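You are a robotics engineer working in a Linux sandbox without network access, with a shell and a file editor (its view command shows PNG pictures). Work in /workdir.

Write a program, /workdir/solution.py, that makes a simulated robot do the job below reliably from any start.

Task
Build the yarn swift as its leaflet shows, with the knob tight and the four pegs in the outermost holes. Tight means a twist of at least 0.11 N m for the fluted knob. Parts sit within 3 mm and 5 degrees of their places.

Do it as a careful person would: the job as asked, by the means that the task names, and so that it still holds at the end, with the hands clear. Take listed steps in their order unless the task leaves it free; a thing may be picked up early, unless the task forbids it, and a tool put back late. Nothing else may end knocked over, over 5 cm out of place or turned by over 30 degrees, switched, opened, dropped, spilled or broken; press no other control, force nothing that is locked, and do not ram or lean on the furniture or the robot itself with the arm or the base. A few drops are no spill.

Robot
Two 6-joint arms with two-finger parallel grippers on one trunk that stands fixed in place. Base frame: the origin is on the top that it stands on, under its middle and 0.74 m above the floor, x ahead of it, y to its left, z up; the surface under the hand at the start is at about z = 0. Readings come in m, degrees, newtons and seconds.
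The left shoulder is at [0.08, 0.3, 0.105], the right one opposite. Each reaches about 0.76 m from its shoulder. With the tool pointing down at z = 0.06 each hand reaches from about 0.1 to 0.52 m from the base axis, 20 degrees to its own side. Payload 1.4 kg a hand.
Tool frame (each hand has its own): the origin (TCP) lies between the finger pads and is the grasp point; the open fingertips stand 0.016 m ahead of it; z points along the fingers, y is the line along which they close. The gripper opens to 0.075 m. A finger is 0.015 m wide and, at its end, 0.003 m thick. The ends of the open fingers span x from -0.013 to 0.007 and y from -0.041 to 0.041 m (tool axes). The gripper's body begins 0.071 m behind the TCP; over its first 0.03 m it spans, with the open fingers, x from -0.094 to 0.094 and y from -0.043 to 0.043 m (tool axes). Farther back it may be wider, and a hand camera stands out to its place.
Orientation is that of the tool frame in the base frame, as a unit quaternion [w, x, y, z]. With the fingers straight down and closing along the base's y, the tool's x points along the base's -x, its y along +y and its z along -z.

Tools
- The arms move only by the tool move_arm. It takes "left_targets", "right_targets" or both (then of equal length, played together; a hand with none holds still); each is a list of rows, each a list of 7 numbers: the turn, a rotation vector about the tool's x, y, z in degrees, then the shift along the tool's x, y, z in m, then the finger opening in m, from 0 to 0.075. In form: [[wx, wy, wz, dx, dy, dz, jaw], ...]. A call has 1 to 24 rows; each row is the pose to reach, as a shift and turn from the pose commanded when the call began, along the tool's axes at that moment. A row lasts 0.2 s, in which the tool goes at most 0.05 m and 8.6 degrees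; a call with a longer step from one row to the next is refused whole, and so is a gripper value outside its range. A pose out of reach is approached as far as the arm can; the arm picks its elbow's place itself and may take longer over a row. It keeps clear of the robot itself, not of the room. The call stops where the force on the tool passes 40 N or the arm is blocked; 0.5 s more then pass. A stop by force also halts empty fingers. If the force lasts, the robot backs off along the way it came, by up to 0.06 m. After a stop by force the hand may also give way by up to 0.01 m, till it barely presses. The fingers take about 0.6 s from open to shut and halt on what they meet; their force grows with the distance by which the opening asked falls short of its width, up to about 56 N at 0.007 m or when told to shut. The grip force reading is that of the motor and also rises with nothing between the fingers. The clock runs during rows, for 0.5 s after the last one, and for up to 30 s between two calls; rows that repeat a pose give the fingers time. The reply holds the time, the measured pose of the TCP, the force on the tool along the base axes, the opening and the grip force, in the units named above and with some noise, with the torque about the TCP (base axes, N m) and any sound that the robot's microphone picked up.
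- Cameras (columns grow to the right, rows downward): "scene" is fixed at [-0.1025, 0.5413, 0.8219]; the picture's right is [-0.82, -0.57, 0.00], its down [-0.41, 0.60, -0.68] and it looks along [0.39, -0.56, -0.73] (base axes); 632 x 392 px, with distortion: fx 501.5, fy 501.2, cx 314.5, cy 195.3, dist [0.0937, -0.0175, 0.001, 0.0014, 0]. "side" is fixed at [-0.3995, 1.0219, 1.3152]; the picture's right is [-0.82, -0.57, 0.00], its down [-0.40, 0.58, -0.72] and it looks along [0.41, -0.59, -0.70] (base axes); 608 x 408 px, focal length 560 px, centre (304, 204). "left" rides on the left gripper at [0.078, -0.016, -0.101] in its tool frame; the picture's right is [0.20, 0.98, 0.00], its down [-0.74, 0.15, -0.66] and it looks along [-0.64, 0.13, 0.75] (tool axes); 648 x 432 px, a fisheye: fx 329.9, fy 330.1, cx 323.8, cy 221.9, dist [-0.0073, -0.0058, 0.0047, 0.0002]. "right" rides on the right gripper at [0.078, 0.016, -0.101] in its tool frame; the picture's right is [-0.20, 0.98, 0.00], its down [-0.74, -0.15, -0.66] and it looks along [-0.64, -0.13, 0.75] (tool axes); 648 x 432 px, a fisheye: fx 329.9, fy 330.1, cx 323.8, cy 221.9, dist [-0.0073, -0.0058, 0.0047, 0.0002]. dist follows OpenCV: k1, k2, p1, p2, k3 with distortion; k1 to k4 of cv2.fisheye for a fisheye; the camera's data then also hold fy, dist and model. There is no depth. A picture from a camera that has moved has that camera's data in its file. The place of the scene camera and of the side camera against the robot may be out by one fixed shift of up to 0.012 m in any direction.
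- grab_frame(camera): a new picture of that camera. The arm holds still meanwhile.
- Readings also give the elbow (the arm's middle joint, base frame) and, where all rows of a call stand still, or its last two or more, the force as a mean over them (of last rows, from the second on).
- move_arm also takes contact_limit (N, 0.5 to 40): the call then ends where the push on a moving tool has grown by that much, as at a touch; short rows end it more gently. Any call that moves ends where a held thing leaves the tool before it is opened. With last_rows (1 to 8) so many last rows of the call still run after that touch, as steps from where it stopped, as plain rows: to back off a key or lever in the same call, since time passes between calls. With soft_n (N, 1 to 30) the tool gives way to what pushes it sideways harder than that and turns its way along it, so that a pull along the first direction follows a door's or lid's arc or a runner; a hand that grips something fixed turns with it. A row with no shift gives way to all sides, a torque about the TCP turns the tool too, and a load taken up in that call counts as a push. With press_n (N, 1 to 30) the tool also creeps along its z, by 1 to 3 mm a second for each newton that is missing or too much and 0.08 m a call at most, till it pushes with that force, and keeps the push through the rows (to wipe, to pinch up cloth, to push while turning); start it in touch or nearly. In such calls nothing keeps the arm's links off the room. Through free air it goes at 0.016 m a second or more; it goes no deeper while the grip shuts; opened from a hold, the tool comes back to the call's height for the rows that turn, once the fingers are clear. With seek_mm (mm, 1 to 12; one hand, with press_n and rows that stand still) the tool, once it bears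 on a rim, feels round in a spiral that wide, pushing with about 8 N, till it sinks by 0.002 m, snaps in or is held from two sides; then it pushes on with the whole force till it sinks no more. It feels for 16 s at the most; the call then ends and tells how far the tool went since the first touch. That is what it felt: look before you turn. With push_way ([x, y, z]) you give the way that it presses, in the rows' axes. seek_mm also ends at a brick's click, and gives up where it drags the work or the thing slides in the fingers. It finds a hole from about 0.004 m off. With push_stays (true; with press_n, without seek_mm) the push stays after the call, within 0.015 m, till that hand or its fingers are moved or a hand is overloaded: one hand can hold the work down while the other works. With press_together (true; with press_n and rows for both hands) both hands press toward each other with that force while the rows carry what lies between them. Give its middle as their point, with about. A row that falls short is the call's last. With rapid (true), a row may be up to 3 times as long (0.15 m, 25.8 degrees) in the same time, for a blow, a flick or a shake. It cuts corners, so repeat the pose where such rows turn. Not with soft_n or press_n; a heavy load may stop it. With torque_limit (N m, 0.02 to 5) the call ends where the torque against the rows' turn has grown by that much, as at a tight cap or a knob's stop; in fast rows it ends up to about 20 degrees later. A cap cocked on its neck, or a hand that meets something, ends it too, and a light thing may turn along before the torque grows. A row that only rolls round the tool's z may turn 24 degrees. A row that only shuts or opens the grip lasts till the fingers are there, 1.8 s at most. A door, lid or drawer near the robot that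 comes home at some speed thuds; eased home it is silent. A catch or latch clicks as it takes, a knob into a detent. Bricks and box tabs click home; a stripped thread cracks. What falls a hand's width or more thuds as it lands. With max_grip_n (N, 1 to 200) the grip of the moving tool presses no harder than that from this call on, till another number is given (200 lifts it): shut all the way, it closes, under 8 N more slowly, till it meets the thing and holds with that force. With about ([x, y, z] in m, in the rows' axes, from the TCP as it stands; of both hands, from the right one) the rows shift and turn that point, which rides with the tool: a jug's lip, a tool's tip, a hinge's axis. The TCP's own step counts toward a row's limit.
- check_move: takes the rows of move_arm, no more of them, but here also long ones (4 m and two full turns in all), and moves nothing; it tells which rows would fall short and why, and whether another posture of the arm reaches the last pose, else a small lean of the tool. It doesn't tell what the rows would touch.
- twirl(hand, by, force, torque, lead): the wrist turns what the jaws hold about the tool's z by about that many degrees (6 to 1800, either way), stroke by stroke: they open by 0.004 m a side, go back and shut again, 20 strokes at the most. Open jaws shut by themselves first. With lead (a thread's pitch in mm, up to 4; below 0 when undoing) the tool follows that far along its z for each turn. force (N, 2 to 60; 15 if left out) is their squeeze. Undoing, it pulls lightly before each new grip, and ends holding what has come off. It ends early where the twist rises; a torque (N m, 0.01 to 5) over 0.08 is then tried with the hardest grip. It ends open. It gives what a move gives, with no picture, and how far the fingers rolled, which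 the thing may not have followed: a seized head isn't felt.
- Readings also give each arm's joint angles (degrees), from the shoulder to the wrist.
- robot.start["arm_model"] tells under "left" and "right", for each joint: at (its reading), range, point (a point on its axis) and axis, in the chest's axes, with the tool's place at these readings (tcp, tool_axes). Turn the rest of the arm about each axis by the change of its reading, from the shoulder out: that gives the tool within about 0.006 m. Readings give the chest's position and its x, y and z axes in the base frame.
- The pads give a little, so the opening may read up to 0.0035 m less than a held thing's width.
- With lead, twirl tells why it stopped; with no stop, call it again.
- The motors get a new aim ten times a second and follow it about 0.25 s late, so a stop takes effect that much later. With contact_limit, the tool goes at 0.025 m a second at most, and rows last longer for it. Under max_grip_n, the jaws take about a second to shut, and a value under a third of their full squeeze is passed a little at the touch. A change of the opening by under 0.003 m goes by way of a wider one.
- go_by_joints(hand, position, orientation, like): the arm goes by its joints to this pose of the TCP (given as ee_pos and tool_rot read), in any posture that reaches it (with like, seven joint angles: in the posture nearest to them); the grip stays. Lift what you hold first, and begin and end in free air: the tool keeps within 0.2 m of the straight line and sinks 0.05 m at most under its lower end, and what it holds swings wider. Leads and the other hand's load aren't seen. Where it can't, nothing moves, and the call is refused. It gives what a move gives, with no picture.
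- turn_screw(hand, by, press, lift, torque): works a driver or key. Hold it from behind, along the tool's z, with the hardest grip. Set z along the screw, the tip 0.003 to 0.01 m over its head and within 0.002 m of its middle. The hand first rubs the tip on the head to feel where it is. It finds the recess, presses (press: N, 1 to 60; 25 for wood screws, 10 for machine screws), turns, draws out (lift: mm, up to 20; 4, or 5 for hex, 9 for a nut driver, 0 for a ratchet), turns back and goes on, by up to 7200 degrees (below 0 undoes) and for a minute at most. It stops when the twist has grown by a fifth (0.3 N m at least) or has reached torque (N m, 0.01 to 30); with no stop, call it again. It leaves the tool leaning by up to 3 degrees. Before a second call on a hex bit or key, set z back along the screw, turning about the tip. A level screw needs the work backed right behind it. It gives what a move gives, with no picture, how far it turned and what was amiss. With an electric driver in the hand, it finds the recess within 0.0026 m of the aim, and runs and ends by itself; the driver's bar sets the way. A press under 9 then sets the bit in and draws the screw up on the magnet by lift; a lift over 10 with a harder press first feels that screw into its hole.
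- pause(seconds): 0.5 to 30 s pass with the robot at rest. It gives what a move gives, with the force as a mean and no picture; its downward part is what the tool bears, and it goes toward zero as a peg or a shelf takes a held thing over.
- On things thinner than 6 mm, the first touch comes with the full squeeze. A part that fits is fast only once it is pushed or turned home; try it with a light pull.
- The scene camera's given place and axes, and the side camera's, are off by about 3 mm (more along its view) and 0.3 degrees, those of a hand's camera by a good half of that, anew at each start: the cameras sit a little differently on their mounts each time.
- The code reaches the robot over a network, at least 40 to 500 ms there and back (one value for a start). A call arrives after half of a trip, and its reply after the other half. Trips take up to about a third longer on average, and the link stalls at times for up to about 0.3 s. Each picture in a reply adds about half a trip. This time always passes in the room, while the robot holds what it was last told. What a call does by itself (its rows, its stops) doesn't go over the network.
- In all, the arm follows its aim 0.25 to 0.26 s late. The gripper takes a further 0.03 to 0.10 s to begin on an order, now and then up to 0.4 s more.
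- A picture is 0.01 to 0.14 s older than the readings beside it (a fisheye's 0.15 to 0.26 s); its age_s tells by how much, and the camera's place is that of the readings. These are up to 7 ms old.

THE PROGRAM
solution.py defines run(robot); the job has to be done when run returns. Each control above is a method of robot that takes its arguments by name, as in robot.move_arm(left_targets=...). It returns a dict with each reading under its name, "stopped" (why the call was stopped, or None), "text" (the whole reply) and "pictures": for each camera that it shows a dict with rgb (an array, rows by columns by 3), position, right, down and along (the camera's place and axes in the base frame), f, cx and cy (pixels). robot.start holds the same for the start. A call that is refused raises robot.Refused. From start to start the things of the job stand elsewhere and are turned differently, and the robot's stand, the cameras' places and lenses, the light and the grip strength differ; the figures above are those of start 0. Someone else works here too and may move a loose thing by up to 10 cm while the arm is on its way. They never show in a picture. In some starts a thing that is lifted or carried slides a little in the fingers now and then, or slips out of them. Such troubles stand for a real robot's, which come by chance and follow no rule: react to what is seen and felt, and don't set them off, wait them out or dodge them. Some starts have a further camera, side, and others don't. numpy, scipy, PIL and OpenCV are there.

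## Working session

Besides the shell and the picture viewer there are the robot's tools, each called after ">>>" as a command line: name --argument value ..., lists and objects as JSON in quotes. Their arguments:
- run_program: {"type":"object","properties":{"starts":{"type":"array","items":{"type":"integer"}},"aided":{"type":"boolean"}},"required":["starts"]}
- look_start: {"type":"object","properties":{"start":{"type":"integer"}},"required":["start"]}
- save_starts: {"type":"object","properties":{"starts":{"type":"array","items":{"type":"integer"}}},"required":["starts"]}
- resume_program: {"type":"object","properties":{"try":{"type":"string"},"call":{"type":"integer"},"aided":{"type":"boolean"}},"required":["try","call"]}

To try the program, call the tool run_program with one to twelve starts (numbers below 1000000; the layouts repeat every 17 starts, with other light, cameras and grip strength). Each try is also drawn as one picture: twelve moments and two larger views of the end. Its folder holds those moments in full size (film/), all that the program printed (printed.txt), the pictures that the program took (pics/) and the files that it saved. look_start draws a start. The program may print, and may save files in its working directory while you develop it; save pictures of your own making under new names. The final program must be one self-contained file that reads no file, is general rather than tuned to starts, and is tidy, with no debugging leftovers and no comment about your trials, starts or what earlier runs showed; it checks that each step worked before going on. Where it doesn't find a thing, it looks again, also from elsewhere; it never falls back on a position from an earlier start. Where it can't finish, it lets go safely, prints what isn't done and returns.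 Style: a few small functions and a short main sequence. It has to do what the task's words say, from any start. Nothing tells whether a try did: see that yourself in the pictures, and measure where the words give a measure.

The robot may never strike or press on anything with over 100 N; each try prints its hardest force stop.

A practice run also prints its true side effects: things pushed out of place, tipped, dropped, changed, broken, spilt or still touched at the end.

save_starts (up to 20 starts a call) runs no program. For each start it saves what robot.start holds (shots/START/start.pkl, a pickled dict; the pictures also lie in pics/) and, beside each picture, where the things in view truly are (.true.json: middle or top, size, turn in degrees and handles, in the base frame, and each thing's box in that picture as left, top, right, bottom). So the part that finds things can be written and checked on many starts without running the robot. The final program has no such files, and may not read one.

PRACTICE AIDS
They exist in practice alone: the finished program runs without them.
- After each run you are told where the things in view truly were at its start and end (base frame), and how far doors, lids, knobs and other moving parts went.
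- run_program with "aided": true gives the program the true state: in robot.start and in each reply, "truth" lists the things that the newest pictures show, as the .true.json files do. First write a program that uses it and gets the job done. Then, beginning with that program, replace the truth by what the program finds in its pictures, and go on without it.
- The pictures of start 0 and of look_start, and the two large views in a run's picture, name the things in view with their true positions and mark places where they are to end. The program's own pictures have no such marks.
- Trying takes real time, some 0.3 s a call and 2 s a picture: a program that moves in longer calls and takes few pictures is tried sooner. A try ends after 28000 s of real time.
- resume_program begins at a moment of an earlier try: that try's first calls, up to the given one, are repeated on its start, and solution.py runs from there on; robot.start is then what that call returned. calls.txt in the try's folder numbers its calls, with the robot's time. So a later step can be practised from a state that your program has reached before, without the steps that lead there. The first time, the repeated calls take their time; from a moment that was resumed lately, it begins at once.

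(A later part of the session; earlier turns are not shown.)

```bash
cd /workdir/dev; wc -l src/*; cat src/10_geometry.py src/20_filter.py
```

```text
  226 src/10_geometry.py
  148 src/20_filter.py
  225 src/30_vision.py
  230 src/40_search.py
  412 src/50_plan.py
  175 src/60_motion.py
  281 src/70_job.py
 1697 total
"""Builds the yarn swift: spacer, crossed arms, washer and knob on the bolt, then the four pegs.

One Kalman filter holds the errors of both robot arms and the poses of all parts. It is fed by
fitting the outlines of the parts to the pictures of the hand cameras. Grips and paths are chosen
against that model, and every step is looked at before the next one begins.
Lengths are in metres, angles in degrees, and poses are 4 x 4 matrices.
"""
import cv2
import numpy as np
from numpy.linalg import inv, norm
from scipy.optimize import linear_sum_assignment
from scipy.spatial.transform import Rotation


class Trouble(Exception):
    """A step did not go as planned."""


# ---------------------------------------------------------------- poses and arm kinematics

X, Y, Z = range(3)


def shift(x=0.0, y=0.0, z=0.0):
    offset = np.stack(np.broadcast_arrays(x, y, z), -1)
    pose = np.tile(np.eye(4), offset.shape[:-1] + (1, 1))
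    pose[..., :3, 3] = offset
    return pose


def turn(axis, degrees):
    angle, i, j = np.radians(degrees), (axis + 1) % 3, (axis + 2) % 3
    pose = np.tile(np.eye(4), np.shape(angle) + (1, 1))
    pose[..., i, i] = pose[..., j, j] = np.cos(angle)
    pose[..., j, i], pose[..., i, j] = np.sin(angle), -np.sin(angle)
    return pose


def apply(pose, points):
    return np.asarray(points) @ np.swapaxes(pose[..., :3, :3], -1, -2) + pose[..., None, :3, 3]


def origin(pose):
    return pose[..., :3, 3]


def pose_of(position, axes):
    pose = shift(*position)
    pose[:3, :3] = axes
    return pose


def from_twist(twist):
    return pose_of(twist[:3], Rotation.from_rotvec(twist[3:], degrees=True).as_matrix())


def to_twist(pose):
    return np.r_[origin(pose), Rotation.from_matrix(pose[:3, :3]).as_rotvec(degrees=True)]


def adjoint(pose):
    """Maps a small twist in the axes of a pose to the axes of its parent."""
    axes, matrix = pose[:3, :3], np.zeros((6, 6))
    matrix[:3, :3] = matrix[3:, 3:] = axes
    matrix[:3, 3:] = np.radians(np.cross(origin(pose), axes.T).T)
    return matrix


def angle_of(y, x):
    return np.degrees(np.arctan2(y, x))


def heading_of(pose):
    return angle_of(pose[Y, X], pose[X, X])


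def wrap(degrees):
    return (degrees + 180) % 360 - 180


def ramp(value, zero, one):
    return np.clip((value - zero) / (one - zero), 0, 1)


DOWN = turn(Y, 180)
LINKS = [(np.eye(4), Z), (shift(0.02), Y), (shift(z=0.264) @ turn(Y, -90), Y),
         (shift(0.245, 0, 0.06) @ turn(Y, -90), Y), (shift(z=-0.074), X), (DOWN, Z)]
FLANGE = shift(0.044, 0, 0.1662)
JOINT_LOW = np.array([-148, -88, 28, -88, -88, -118])
JOINT_HIGH = np.array([148, 118, 175, 88, 88, 118])


def link_poses(joints):
    """The poses of the six links and of the tool, seen from the shoulder."""
    poses = [np.eye(4)]
    for k, (link, axis) in enumerate(LINKS):
        poses.append(poses[-1] @ link @ turn(axis, joints[..., k]))
    return poses[1:] + [poses[-1] @ FLANGE]


def joints_for(tool):
    """The joint angles for a tool pose seen from the shoulder; NaN where it is too far."""
    wrist = origin(tool @ inv(FLANGE))
    yaw = angle_of(wrist[..., 1], wrist[..., 0])
    axes = turn(Z, -yaw) @ tool
    pitch = angle_of(-axes[..., 0, 2], -axes[..., 2, 2])
    swing = np.degrees(np.arcsin(np.clip(axes[..., 1, 2], -1, 1)))
    roll = angle_of(axes[..., 1, 0], axes[..., 1, 1])
    out = np.hypot(wrist[..., 0], wrist[..., 1]) - 0.02 + 0.074 * np.sin(np.radians(pitch))
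    up = wrist[..., 2] + 0.074 * np.cos(np.radians(pitch))
    upper, fore = 0.264, np.hypot(0.245, 0.06)
    cosine = (out ** 2 + up ** 2 - upper ** 2 - fore ** 2) / (2 * upper * fore)
    bend = np.arccos(np.where(abs(cosine) <= 1, cosine, np.nan))
    shoulder = angle_of(out, up) - angle_of(fore * np.sin(bend), upper + fore * np.cos(bend))
    elbow = np.degrees(bend) + angle_of(0.06, 0.245)
    return np.stack([yaw, shoulder, elbow, pitch + 180 - shoulder - elbow, swing, roll], -1)


# ---------------------------------------------------------------- shapes of the parts

def ring(radius, count, height=0.0):
    angle = (np.arange(count) + 0.5) * 2 * np.pi / count
    return np.stack([radius * np.cos(angle), radius * np.sin(angle), np.full(count, height)], 1)


def densify(polygon, step=0.001):
    closed = np.vstack([polygon, polygon[:1]])
    along = np.r_[0, np.cumsum(norm(np.diff(closed, axis=0), axis=1))]
    stops = np.arange(0, along[-1], step)
    return np.stack([np.interp(stops, along, closed[:, k]) for k in range(3)], 1)


class Solid:
    """A box with rounded upright corners and rounded edges: a bar, a drum or a ball."""

    def __init__(self, colour, length, width, bottom, top, corner, edge=0.0, lobes=None):
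        self.colour, self.corner, self.edge = colour, corner, edge
        self.middle = np.array([0, 0, (bottom + top) / 2])
        self.half = np.array([length, width, top - bottom]) / 2
        self.core = self.half - [corner, corner, edge]
        level = ring(1, 96)
        plan = np.sign(level) * self.core + (corner - edge) * level
        if lobes is not None:
            centres = ring(corner - lobes, 6)
            plan = centres[np.argmax(level @ centres.T, 1)] + (lobes - edge) * level
        rise = np.radians(np.r_[-90:0:15, -1, 1, 15:91:15])[:, None, None]
        height = (np.sign(rise) * self.core[Z] + edge * np.sin(rise)) * [0, 0, 1]
        self.vertices = (self.middle + plan + edge * np.cos(rise) * level + height).reshape(-1, 3)

    def distance(self, points):
        x, y, z = np.moveaxis(abs(points - self.middle) - self.core, -1, 0)
        flat = np.hypot(np.maximum(x, 0), np.maximum(y, 0)) + np.minimum(np.maximum(x, y), 0)
        flat -= self.corner - self.edge
        inside = np.minimum(np.maximum(flat, z), 0)
        return np.hypot(np.maximum(flat, 0), np.maximum(z, 0)) + inside - self.edge

    def depth(self, eye, rays):
        """How far the rays go till they meet this solid; infinite where they miss it."""
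        along = rays @ (self.middle - eye)
        near = np.flatnonzero(norm(eye + along[:, None] * rays - self.middle, axis=1) < norm(self.half))
        depth, gone = np.full(len(rays), np.inf), np.maximum(along[near] - norm(self.half), 0)
        for _ in range(12 if len(near) else 0):
            gap = self.distance(eye + gone[:, None] * rays[near])
            gone = gone + gap
            depth[near] = np.where(gap < 0.001, gone, np.inf)
        return depth

    def outline(self, eye):
        ahead = self.middle + np.clip(eye - self.middle, -self.half, self.half) - eye + 1e-9
        right = np.cross(ahead, [0.48, 0.6, 0.64])
        seen = (self.vertices - eye) @ np.array([right, np.cross(ahead, right) / norm(ahead), ahead]).T
        hull = cv2.convexHull(np.float32(1000 * seen[:, :2] / seen[:, 2:]), returnPoints=False)
        return densify(self.vertices[hull[:, 0]])


class Hole:
    """The rim of a hole in a top face or in the floor of a notch; with a depth, what is seen through the hole."""

    def __init__(self, colour, radius, x, height, depth=0.0, notch=0.0):
        self.colour, self.radius, self.depth, self.notch = colour, radius, depth, notch
        self.middle, self.rim = np.array([x, 0, height]), ring(radius, 64)

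    def outline(self, eye):
        def sight_lines_at(height):
            return eye + (points - eye) * ((height - eye[Z]) / (points[:, Z] - eye[Z]))[:, None]

        eye = eye - self.middle
        wall_seen = self.rim @ eye < self.radius ** 2
        points = self.rim - np.outer(wall_seen, [0, 0, self.depth])
        seen = norm(sight_lines_at(np.where(wall_seen, 0, -self.depth))[:, :2], axis=1) < 1.001 * self.radius
        seen &= abs(sight_lines_at(self.notch)[:, X]) < BAR_WIDTH / 2
        return self.middle + points[seen & (eye[Z] > 0.37 * norm(eye))]


def drum(colour, radius, bottom, top, edge=0.0, lobes=None):
    return Solid(colour, 2 * radius, 2 * radius, bottom, top, radius, edge, lobes)


def turned(colour, *profile):
    """A convex piece from the lathe, given by pairs of radius and height in mm."""
    radii, heights = np.array(profile).T / 1000
    solid = drum(colour, radii.max(), heights.min(), heights.max(), np.ptp(radii))
    solid.vertices = np.vstack([ring(radius, 96, height) for radius, height in zip(radii, heights)])
    return solid


def bar_shapes(notch):
    holes = [Hole("light wood", 0.0052, x, 0.02) for x in BAR_HOLES]
    return [Solid("light wood", 0.44, BAR_WIDTH, 0, 0.02, 0.008, 0.0015),
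            Hole("light wood", 0.0052, 0, 0.02 - notch, notch=notch)] + holes


BAR_WIDTH, BAR_HOLES = 0.0337, (0.2, -0.2, 0.16, -0.16, 0.12, -0.12)
BLOCK_HOLES = (-0.0675, -0.0225, 0.0225, 0.0675)
BOLT_TOP = 0.09
SHAPES = {
    "foot": [drum("dark wood", 0.08, 0, 0.026, 0.008), drum(None, 0.005, 0.026, BOLT_TOP)],
    "lower arm": bar_shapes(0.01),
    "upper arm": bar_shapes(0.0),
    "block": [Solid("light wood", 0.19, 0.05, 0, 0.024, 0.004, 0.002)],
    "spacer": [drum("black", 0.0238, 0, 0.022, 0.0005)],
    "washer": [drum("white", 0.0186, 0, 0.008, 0.001), Hole("white", 0.0055, 0, 0.0075, 0.007)],
    "knob": [drum("red", 0.018, 0.007, 0.026, 0.002, lobes=0.004), drum("red", 0.0097, 0, 0.007)],
    "peg": [turned("dark wood", (7.95, 15), (6.8, 107)), turned("dark wood", (4.2, 0), (4.85, 1.5), (4.85, 15)),
            turned("dark wood", (6.8, 107), (10.4, 113.3), (10.4, 118.3), (6.1, 125))],
}


# ---------------------------------------------------------------- what is known about the poses

def spread(x=0.0, y=0.0, z=0.0, rx=0.0, ry=0.0, rz=0.0):
    """Standard deviations of a pose along and about its own axes, given in mm and degrees."""
    return np.array([x / 1000, y / 1000, z / 1000, rx, ry, rz])


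class Belief:
    """An error-state Kalman filter over a tree of frames."""

    SIZE = 6 * 32

    def __init__(self):
        self.frames, self.covariance = [], np.zeros((self.SIZE, self.SIZE))

    def save(self):
        return self.covariance.copy(), [(frame.parent, frame.offset) for frame in self.frames]

    def restore(self, saved, correction=None):
        self.covariance = saved[0].copy()
        for frame, (parent, offset) in zip(self.frames, saved[1]):
            frame.parent, frame.offset = parent, offset
            if correction is not None and correction[frame.rows].any():
                frame.offset = offset @ from_twist(correction[frame.rows])

    def posterior(self, information):
        covariance = np.linalg.solve(np.eye(self.SIZE) + self.covariance @ information, self.covariance)
        return (covariance + covariance.T) / 2

    def observe(self, frame, reference, pose, deviation):
        """Takes in that the frame has this pose in the reference; a deviation of 0 leaves it open."""
        weight = np.where(deviation > 0, 1 / np.maximum(deviation, 1e-9) ** 2, 0)
        rows = inv(adjoint(frame.pose)) @ (frame.jacobian() - reference.jacobian())
        miss = to_twist(inv(frame.pose) @ reference.pose @ pose)
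        self.covariance = self.posterior(rows.T * weight @ rows)
        self.restore(self.save(), self.covariance @ (rows.T * weight @ miss))


class Frame:
    """A pose in the tree: that of its parent, then a given step, then an uncertain offset."""

    def __init__(self, belief, parent, given=np.eye(4), deviation=spread()):
        self.belief, self.given = belief, given
        self.rows = slice(6 * len(belief.frames), 6 * len(belief.frames) + 6)
        belief.frames.append(self)
        self.reset(parent, np.eye(4), deviation)

    @property
    def pose(self):
        step = self.given @ self.offset
        return self.parent.pose @ step if self.parent else step

    def jacobian(self):
        matrix = self.parent.jacobian() if self.parent else np.zeros((6, Belief.SIZE))
        matrix[:, self.rows] = adjoint(self.pose)
        return matrix

    def rides_on(self, other):
        return self is other or (self.parent is not None and self.parent.rides_on(other))

    def reset(self, parent, offset, deviation):
        self.parent, self.offset = parent, offset
        self.loosen(deviation, keep=0.0)

    def loosen(self, deviation, keep=1.0):
        covariance = self.belief.covariance
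        covariance[self.rows] *= keep
        covariance[:, self.rows] *= keep
        covariance[self.rows, self.rows] += np.diag(deviation ** 2)

    def jostle(self, deviation):
        """Like loosen, but along and about the axes of the parent."""
        change = inv(adjoint(self.offset)) * deviation
        self.belief.covariance[self.rows, self.rows] += change @ change.T

    def attach(self, parent):
        """Changes the parent and keeps the pose and all that is known about it."""
        change = np.eye(Belief.SIZE)
        change[self.rows] = inv(adjoint(self.pose)) @ (self.jacobian() - parent.jacobian())
        self.belief.covariance = change @ self.belief.covariance @ change.T
        self.offset, self.parent = inv(parent.pose) @ self.pose, parent


class Part(Frame):
    """A part of the kit. It has no parent as long as its place is not known."""

    def __init__(self, belief, kind):
        super().__init__(belief, None)
        self.become(kind)

    def become(self, kind):
        self.kind, self.shapes = kind, SHAPES[kind]
        self.solids = [shape for shape in self.shapes if isinstance(shape, Solid)]


class Arm:
    """The model of one robot arm, with the errors of its base, its joints and its camera."""

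    PLAY = spread(0.7, 0.7, 0.7, 0.2, 0.2, 0.2)

    def __init__(self, table, name, start):
        belief, self.name, self.side = table.belief, name, 1 if name == "left" else -1
        self.stand = shift(0.06, 0.3 * self.side, 0.105)
        self.park = np.array([0, 0.17, 0.2, 0, 30, 0])
        self.base = link = Frame(belief, table, self.stand, spread(13, 6, 7, 0.5, 1, 0.4))
        self.links = []
        for (_, axis), error in zip(LINKS, (0.5, 0.7, 0.8, 3, 2, 2.5)):
            link = Frame(belief, link, deviation=error * np.eye(6)[3 + axis])
            self.links.append(link)
        self.tool = Frame(belief, link, FLANGE, self.PLAY)
        tool = self.read_tool(start)
        self.mount = inv(tool) @ camera_pose(start["pictures"][name])
        self.camera = Frame(belief, self.tool, self.mount, spread(1.5, 1.5, 1.5, 0.25, 0.25, 0.25))
        self.joints = joints_for(inv(self.stand) @ tool)
        self.note(tool)
        belief.observe(self.tool, table, tool, spread(4, 4, 4))

    def read_tool(self, reply):
        w, x, y, z = reply[self.name + "_tool_rot"]
        return pose_of(reply[self.name + "_ee_pos"], Rotation.from_quat([x, y, z, w]).as_matrix())

    def note(self, read_tool):
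        self.latest = read_tool
        self.take(read_tool)

    def take(self, read_tool):
        """Follows a reading. The farther the arm has gone, the less is known of its play."""
        joints = joints_for(inv(self.stand) @ read_tool)
        keep = 0.99 * np.exp(-norm(joints - self.joints) / 25)
        self.joints = joints
        for frame, (link, axis), angle in zip(self.links, LINKS, joints):
            frame.given = link @ turn(axis, angle)
        self.tool.offset = from_twist(keep * to_twist(self.tool.offset))
        self.tool.loosen(np.sqrt(1 - keep ** 2) * self.PLAY, keep)

    def errors(self):
        return np.array([to_twist(frame.offset)[3 + axis] for frame, (_, axis) in zip(self.links, LINKS)])

    def readings_at(self, tools):
        """What the joints read when the tool truly has these poses."""
        return joints_for(inv(self.base.pose) @ tools @ inv(self.tool.offset)) - self.errors()


def camera_pose(picture):
    axes = np.array([picture["right"], picture["down"], picture["along"]]).T
    return pose_of(picture["position"], Rotation.from_matrix(axes).as_matrix())
```

```bash
cd /workdir/dev; cat src/60_motion.py src/70_job.py
```

```text
# ---------------------------------------------------------------- moving an arm

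SLIDES = sorted(((depth, pitch) for depth in (0, 0.003, 0.006, 0.01, -0.004) for pitch in range(-16, 17, 4)),
                key=lambda slide: np.hypot(1000 * slide[0], slide[1]))


class Hand:
    """Moves one arm. Goals are true poses of the tool; the commands make up for its errors and its lag."""

    def __init__(self, robot, world, arm):
        self.robot, self.world, self.arm = robot, world, arm
        self.command, self.bias = arm.joints, np.zeros(6)
        self.jaw = self.width = 0.075
        self.table_tone, self.view, self.traces, self.parked = None, None, [], False

    @property
    def pose(self):
        return self.arm.tool.pose

    @property
    def load(self):
        return next((part for part in self.world.parts if part.parent is self.arm.tool), None)

    def send(self, joints, **options):
        """One call with a row for each set of joint angles. Gives the reason if it ended early."""
        steps = inv(link_poses(self.command)[-1]) @ link_poses(joints)[-1]
        rows = [[*np.roll(to_twist(step), 3).tolist(), self.jaw] for step in steps]
        reply = self.robot.move_arm(**{self.arm.name + "_targets": rows}, **options)
        self.arm.note(self.arm.read_tool(reply))
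        self.width, self.parked = reply[self.arm.name + "_gripper_width"], False
        stopped = reply["stopped"] or next((key for key in reply if "out of reach" in key), None)
        self.command = self.arm.joints if stopped else joints[-1]
        return stopped

    def follow(self, tools, pace=1.0, **options):
        """Goes through poses that lie close together. Gives the reason if it ended early."""
        aims = self.arm.readings_at(tools) + self.bias
        if np.isnan(aims).any():
            raise Trouble(f"a pose is out of the {self.arm.name} arm's reach")
        joints = np.vstack([self.command, np.clip(aims, JOINT_LOW - 1, JOINT_HIGH + 1)])
        poses = link_poses(joints)[-1]
        steps = np.array([to_twist(step) for step in inv(poses[:-1]) @ poses[1:]])
        effort = np.maximum(norm(steps[:, :3], axis=1) / 0.035, norm(steps[:, 3:], axis=1) / 7) / pace
        gone = np.r_[0, np.cumsum(effort + 1e-9)]
        stops = np.r_[np.linspace(0, gone[-1], int(gone[-1]) + 2)[1:], gone[-1], gone[-1]]
        rows = np.stack([np.interp(stops, gone, angles) for angles in joints.T], 1)
        for call in np.array_split(rows, (len(rows) + 23) // 24):
            if stopped := self.send(call, **options):
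                return stopped

    def pass_by(self, postures, pace=1.0):
        corners = np.vstack([posture_of(self.arm, self.pose), postures])
        if stopped := self.follow(tool_at(self.arm, between(corners, 20)), pace):
            raise Trouble(f"the {self.arm.name} arm was stopped: {stopped}")

    def glide(self, goal, pace=0.4):
        self.pass_by(posture_of(self.arm, goal), pace)

    def settle(self, goal, tolerance, tip=(0, 0, 0)):
        """Goes straight to a pose and works off the lag till the tip, a point that rides with the tool, is there."""
        for _ in range(6):
            self.glide(goal)
            if norm((apply(self.pose, [tip]) - apply(goal, [tip])) * [1, 1, 0.6]) < tolerance:
                break
            self.bias = np.clip(self.bias + 0.7 * (self.arm.readings_at(goal) - self.arm.joints), -3, 3)

    def rise(self, height):
        """Goes straight up by this much, or as far as the arm reaches."""
        tools = shift(z=np.linspace(0, height, 20)) @ self.pose
        joints = self.arm.readings_at(tools)
        reached = np.cumprod(((joints > JOINT_LOW - 1) & (joints < JOINT_HIGH + 1)).all(1)) > 0
        if reached.any():
            self.follow(tools[reached], 0.4)

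    def travel(self, goal, jaw=None):
        """Goes to a pose by a free path."""
        part, load = self.load, None
        if part is None:
            self.jaw, self.bias = self.jaw if jaw is None else jaw, np.zeros(6)
        else:
            load = moved(part.offset, balls_of(part))
        space = Space(self.world, self.arm, [part] if part else [])
        path = plan_path(space, self.pose, goal, self.width if part else self.jaw, load)
        if path is None:
            raise Trouble(f"the {self.arm.name} arm finds no free path")
        corners, margin = path
        self.pass_by(corners, (0.6 if part else 1) * margin / ROOMY)

    def park(self):
        if not self.parked:
            self.arm.park = choose_park(self.world, self.arm)
            self.travel(tool_at(self.arm, self.arm.park))
            self.parked = True

    def set_jaw(self, jaw):
        self.jaw = jaw
        self.send(np.tile(self.command, (3, 1)))

    def snap(self):
        picture = self.robot.grab_frame(camera=self.arm.name)["pictures"][self.arm.name]
        view = View(self.arm, picture, self.width, self.table_tone)
        self.table_tone = view.table
        return view

    def look(self):
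        """Takes in a new picture, allowing for a slide of the part in the hand."""
        world, self.view = self.world, self.snap()
        if part := self.load:
            part.jostle(spread(0.05, 0.03, 0.05, 0.05, 0.15, 0.05))
            slides = [shift(*-depth * self.pose[Z, :3]) @ turn(Y, pitch) for depth, pitch in SLIDES]
            world.second_guess(part, self.view, slides, spread(1.5, 0.3, 1.5, 0.7, 2, 0.7))
        self.traces = digest(world.belief, self.view, world.known(), world.known())

    def saw(self, part, least=0.45):
        """Whether the last picture showed the part where it is thought to be, as far as it was in view."""
        return part not in doubtful(self.traces, least)


# ---------------------------------------------------------------- looking for the parts

HOME = np.array([0, 0.17, 0.21, 0, 20, 0])
SURVEY = np.array([[-5, 0.17, 0.21, -15, 20, 0], [-30, 0.17, 0.168, 15, 3, 0], [-55, 0.17, 0.21, 15, 20, 0],
                   [-80, 0.17, 0.168, -15, 3, 0], [0, 0.17, 0.168, 15, 3, 0], [0, 0.17, 0.21, 45, 20, 0]])


def mirrored(arm, postures):
    return postures * [arm.side, 1, 1, arm.side, 1, arm.side]


def survey(world, hands):
    """Draws both hands up and in, looks over the table with each, and finds the parts and the walls."""
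    for hand in hands:
        bearing, distance = posture_of(hand.arm, hand.pose)[:2]
        hand.jaw = 0.0
        hand.pass_by([[bearing, distance - 0.04, 0.19, 0, 20, 0], HOME + [bearing, 0, 0, 0, 0, 0], HOME])
    views = []
    for hand in hands:
        for posture in mirrored(hand.arm, SURVEY):
            hand.pass_by(posture)
            views.append(hand.snap())
        hand.pass_by(HOME)
    missing = [part for part in world.parts[:7] if not world.find(part, views)]
    for part in missing:
        world.map_room(views)
        search(world, hands, part, views, origin(world.foot.pose))
    world.tell_arms_apart(views)
    world.map_room(views)


def ready(hands, arm):
    """The hand of this arm, after the other one has made way."""
    for hand in hands:
        if hand.arm is not arm:
            hand.park()
    return next(hand for hand in hands if hand.arm is arm)


def search(world, hands, part, views, place):
    """Takes further pictures, first of this place and then all around, till the part is found."""
    near_first = sorted(hands, key=lambda hand: norm(origin(hand.arm.stand) - place))
    for arm in [hand.arm for hand in hands if hand.load] or [hand.arm for hand in near_first]:
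        bearing, distance = posture_of(arm, shift(*place))[:2]
        near = [[bearing + aside, np.clip(distance - 0.1, 0.17, 0.36), 0.17, 0, 12, 0] for aside in (0, 25, -25)]
        around = [[bearing, 0.25, 0.2, 0, 20, 0] for bearing in (0, -35, 35, -70, 70)]
        for tool in tool_at(arm, near + around):
            hand = ready(hands, arm)
            if Space(world, arm, [hand.load] if hand.load else []).margin(tool[None], hand.width)[0] > 0.01:
                hand.travel(tool)
                hand.look()
                views.append(hand.view)
                if world.find(part, views):
                    return
    raise Trouble(f"the {part.kind} is not to be found")


# ---------------------------------------------------------------- taking and putting

def expect_play(world, part, tilt=0.1):
    """Allows for what a thing on the table may have moved since the last look. The arms on the bolt may
    have spun, and lie level unless they are pressed."""
    base = world.base_of(part)
    base.loosen(spread(2, 2, 0, 0, 0, 1))
    for bar, height, spin in ((world.lower, STACK["lower arm"], 2), (world.upper, 0, 1)):
        if base is world.foot and bar.rides_on(base):
            level = shift(z=height) @ turn(Z, heading_of(bar.offset))
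            bar.reset(bar.parent, level, spread(0.2, 0.2, 0.1, tilt, tilt, spin))


def watch(world, hands, hand, part, tilt=0.5):
    """Looks at a part that should lie still. If it has gone elsewhere, finds it anew and gives up the step."""
    base = world.base_of(part)
    expect_play(world, part, tilt)
    hand.look()
    views, moved_away = [hand.view], not hand.saw(base)
    if moved_away and not world.find(base, views):
        search(world, hands, base, views, origin(base.pose))
    if base is world.foot and world.lower.rides_on(base) and not (hand.saw(world.lower) and hand.saw(world.upper)):
        spins = turn(Z, sorted(range(-180, 180, 6), key=abs))
        world.second_guess(world.lower, views[-1], spins, spread(0.3, 0.3, 0.1, 2, 2, 3))
        moved_away = True
    if moved_away:
        raise Trouble(f"the {base.kind} is not as it was")
    check_grip(hand)


def check_grip(hand):
    if (part := hand.load) and not (HANDLING[part.kind].fits(hand.width) and hand.saw(part)):
        raise Trouble(f"the {part.kind} does not lie well in the hand")


def pick(world, hands, hand, part, grip):
    handling, tool = HANDLING[part.kind], hand.arm.tool
    hand.travel(shift(z=handling.lift) @ part.pose @ grip, handling.opening)
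    for height, tolerance in ((0.025, 0.003), (0, 0.001)):
        watch(world, hands, hand, part)
        hand.settle(shift(z=height) @ part.pose @ grip, tolerance)
    hand.set_jaw(0.0)
    if not handling.fits(hand.width):
        raise Trouble(f"the grip on the {part.kind} is {1000 * hand.width:.0f} mm wide")
    raised = shift(z=handling.lift) @ part.pose @ grip
    part.attach(tool)
    part.jostle(spread(0.7, 2, 0.5, 1, 1, 2))
    square = 0.5 * (part.kind != "peg")
    world.belief.observe(tool, part, grip, spread(0, 0.3, 0, square, 0, square))
    hand.settle(raised, 0.004)
    hand.look()
    check_grip(hand)


def tool_above(part, seat, spin, height):
    """The pose of the tool that holds a part this high above a seat."""
    return shift(z=height) @ seat.pose @ spin @ inv(part.offset)


def offset_from(seat, part):
    return origin(inv(seat.pose) @ part.pose)


def align(world, hands, hand, part, seat, spin):
    """Looks and corrects, till a look shows the part just above the entry of its seat."""
    tolerance = 0.0007 if part.kind == "peg" else 0.0015
    for k in range(7):
        watch(world, hands, hand, seat.parent)
        miss = offset_from(seat, part)
        if k and norm(miss[:2]) < tolerance * (1 + k // 4) and miss[Z] < seat.entry + 0.006:
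            return
        above = 0.004 if norm(miss[:2]) < 0.01 else 0.012
        hand.settle(tool_above(part, seat, spin, seat.entry + above), 0.7 * tolerance, origin(part.offset))
    raise Trouble(f"the {part.kind} does not come in line with its place")


def lower(world, hands, hand, part, seat, spin):
    """Goes down in stages and checks that the part follows. A look shows whether the seat gives way."""
    first, last = max(seat.entry - 0.009, -0.002), -0.009 if part is world.upper else -0.002
    for aim in np.linspace(first, last, int((first - last) / 0.016) + 1 + (first > last)):
        hand.glide(tool_above(part, seat, spin, aim), 0.25)
        if aim == first and seat.parent is not world.table:
            watch(world, hands, hand, seat.parent, tilt=2 if part.kind == "peg" else 0.5)
        if offset_from(seat, part)[Z] > max(aim, 0) + min(0.005, 0.7 * seat.entry):
            raise Trouble(f"the {part.kind} does not go down")


def put(world, hands, hand, part, seat, spin):
    hand.travel(tool_above(part, seat, spin, seat.hover))
    if seat.parent is world.table:
        hand.look()
    else:
        align(world, hands, hand, part, seat, spin)
    lower(world, hands, hand, part, seat, spin)
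    hand.glide(tool_above(part, seat, spin, 0))
    hand.set_jaw(HANDLING[part.kind].opening)
    part.attach(seat.parent)
    hand.bias = np.zeros(6)
    hand.rise(seat.hover)
    check_seat(world, hand, part, seat, spin)


def check_seat(world, hand, part, seat, spin):
    """Sees that a part which was let go sits in its place."""
    on_table = seat.parent is world.table
    if not on_table:
        expect_play(world, seat.parent, 1.5 if part.kind == "peg" else 0.5)
    part.reset(seat.parent, seat.offset @ spin, world.LYING if on_table else spread(0.5, 0.5, 3, 1.5, 1.5, 3))
    hand.look()
    miss = to_twist(inv(seat.offset @ spin) @ part.offset)
    if not hand.saw(part, 0.3) or abs(miss[Z]) > 0.003 or norm(miss[3:5]) > 6:
        raise Trouble(f"the {part.kind} does not sit in its place")
    if not on_table:
        world.belief.observe(part, seat.parent, seat.offset @ spin, spread(0.3, 0.3, 0.3, 1, 1))


def recover(world, hands, hand, part, top):
    """After a failed step the hand rises to this height; if it has lost the part, it looks for it."""
    held = hand.load is part and HANDLING[part.kind].fits(hand.width)
    dropped, place = hand.load is part and not held, origin(part.pose)
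    if dropped:
        part.reset(None, np.eye(4), spread())
    if not held:
        hand.set_jaw(HANDLING[part.kind].opening)
    if top > origin(hand.pose)[Z]:
        hand.rise(top - origin(hand.pose)[Z])
    if world.lower.rides_on(world.foot):
        expect_play(world, world.lower, 2 if part.kind == "peg" else 0.5)
    if dropped:
        search(world, hands, part, [], place)


def bring(world, hands, part, goals):
    """Takes a part to one of these seats, by way of a stopover if need be; with no seats, puts it down."""
    failures = in_this_grip = 0
    for _ in range(20):
        arm, grip, seat, spin = plan_move(world, part, goals if in_this_grip < 4 else [], 0.001 * failures)
        hand = ready(hands, arm)
        taking = hand.load is not part
        start = seat_of(part) if taking else seat
        top = origin(start.pose @ grip)[Z] + start.hover + 0.01
        try:
            if taking:
                pick(world, hands, hand, part, grip)
            else:
                put(world, hands, hand, part, seat, spin)
                if seat in goals or not goals:
                    return
        except Trouble as trouble:
            print(f"{trouble}; trying again")
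            failures, in_this_grip = failures + 1, in_this_grip + 1
            recover(world, hands, hand, part, top)
        in_this_grip *= hand.load is part
    raise Trouble(f"the {part.kind} could not be put in its place")


# ---------------------------------------------------------------- the steps of the leaflet

def lay_lower_arm(world, hands):
    site = choose_site(world)
    if norm(origin(site) - origin(world.foot.pose)) > 0.01:
        bring(world, hands, world.foot, [table_seat(world, site)])
    bring(world, hands, world.lower, [bolt_seat(world, world.lower, heading_of(site))])


def stack(world, hands, part):
    bring(world, hands, part, [bolt_seat(world, part)])


PITCH, KNOB_SEATED, KNOB_OPENING = 0.00125, 0.0775, 0.058
WRIST_GIVE, FIRM_TWIST = 5.7, 0.3  # degrees for each N m, and N m


def plan_stroke(world):
    """The arm, the grip and the headings of the longest roomy stroke that turns the knob clockwise."""
    headings, best = np.arange(360, -360, -5), (0,)
    for arm in world.arms:
        space = Space(world, arm, [world.foot], floor=0.07)
        for tilt in (5, 10, 0, 15, 20, 25):
            grip = shift(z=0.1) @ turn(Y, -tilt) @ DOWN
            tools = shift(*origin(world.foot.pose)) @ turn(Z, headings) @ grip
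            margins = np.minimum(space.margin(tools, 0.06), space.margin(shift(z=0.03) @ tools, 0.06))
            for degrees in (180, 120, 60):
                windows = np.lib.stride_tricks.sliding_window_view(margins, degrees // 5 + 1).min(1)
                score = min(windows.max(), 0.012) * (1 + degrees / 180)
                if score > best[0]:
                    best = score, arm, grip, headings[np.argmax(windows):][:degrees // 5 + 1]
    if best[0] < FEASIBLE:
        raise Trouble("no hand can turn the knob")
    return best[1:]


def turn_knob(world, hands, hand, grip, headings):
    """One stroke and back. Gives the twist at its end, as told by the lag of the soft wrist."""
    def tools(headings):
        return shift(*origin(world.knob.pose)[:2]) @ turn(Z, headings) @ grip

    def heading():
        return headings[0] + 20 - (headings[0] + 20 - heading_of(hand.pose @ inv(grip))) % 360

    watch(world, hands, hand, world.knob)
    hand.settle(tools(headings[0]), 0.0015)
    hand.set_jaw(0.0)
    if not HANDLING["knob"].fits(hand.width):
        raise Trouble("the knob is not in the hand")
    begin = heading()
    if hand.follow(tools(headings), 0.8, torque_limit=0.2):
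        hand.follow(tools([heading() - 5]), 0.3)
    twist, turned = (hand.command - hand.bias - hand.arm.joints)[5] / WRIST_GIVE, heading() - begin
    world.knob.offset = world.knob.offset @ turn(Z, turned) @ shift(z=PITCH * turned / 360)
    world.knob.loosen(spread(0.1, 0.1, 0.5, 0, 0, 10))
    hand.set_jaw(KNOB_OPENING)
    if twist < FIRM_TWIST:
        hand.follow(tools(np.r_[heading(), headings[headings > heading()][::-1]]))
    return twist


def tighten_knob(world, hands):
    """Turns the knob down stroke by stroke, till it sits on the washer and takes a firm twist."""
    for _ in range(5):
        arm, grip, headings = plan_stroke(world)
        hand = ready(hands, arm)
        try:
            hand.travel(shift(*origin(world.knob.pose)[:2], 0.03) @ turn(Z, headings[0]) @ grip, KNOB_OPENING)
            for _ in range(3000 // (headings[0] - headings[-1])):
                if turn_knob(world, hands, hand, grip, headings) >= FIRM_TWIST:
                    hand.rise(0.03)
                    watch(world, hands, hand, world.knob)
                    if origin(world.knob.offset)[Z] > KNOB_SEATED + 0.003:
                        raise Trouble("the knob sticks before it is down")
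                    return
        except Trouble as trouble:
            print(f"{trouble}; trying again")
            recover(world, hands, hand, world.knob, 0.13)
    raise Trouble("the knob does not get tight")


def set_pegs(world, hands):
    """Fills the outermost holes, sharing out the pegs so that the moves are roomy."""
    holes, pegs = hole_seats(world, BAR_HOLES[:2]), list(world.pegs)
    while pegs:
        taking = np.hstack([rate_both(world, peg, [seat_of(peg)], False) for peg in pegs])
        putting = rate_both(world, pegs[0], holes, True)
        direct = np.minimum(taking[:, :, None], putting[:, None]).max((0, 3))
        rows, columns = linear_sum_assignment(unease(np.maximum(direct, 0)))
        k = np.argmax(direct[rows, columns])
        bring(world, hands, pegs.pop(rows[k]), [holes.pop(columns[k])])


def let_go(world, hands):
    """Puts down what a hand still holds and takes both hands away."""
    for hand in sorted(hands, key=lambda hand: hand.load is None):
        try:
            if hand.load:
                bring(world, hands, hand.load, [])
            hand.park()
        except (Trouble, hand.robot.Refused) as trouble:
            print(f"The {hand.arm.name} hand is not clear, because {trouble}.")


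def run(robot):
    world = World(robot.start)
    hands = [Hand(robot, world, arm) for arm in world.arms]
    steps = {"finding the parts": lambda: survey(world, hands),
             "the spacer": lambda: stack(world, hands, world.spacer),
             "the lower arm": lambda: lay_lower_arm(world, hands),
             "the upper arm": lambda: stack(world, hands, world.upper),
             "the washer": lambda: stack(world, hands, world.washer),
             "the knob": lambda: stack(world, hands, world.knob),
             "tightening the knob": lambda: tighten_knob(world, hands),
             "the pegs": lambda: set_pegs(world, hands)}
    try:
        for name in list(steps):
            steps[name]()
            del steps[name]
        print("The yarn swift is built.")
    except (Trouble, robot.Refused) as trouble:
        print(f"Stopped, because {trouble}. Not done: {', '.join(steps)}.")
    let_go(world, hands)
```

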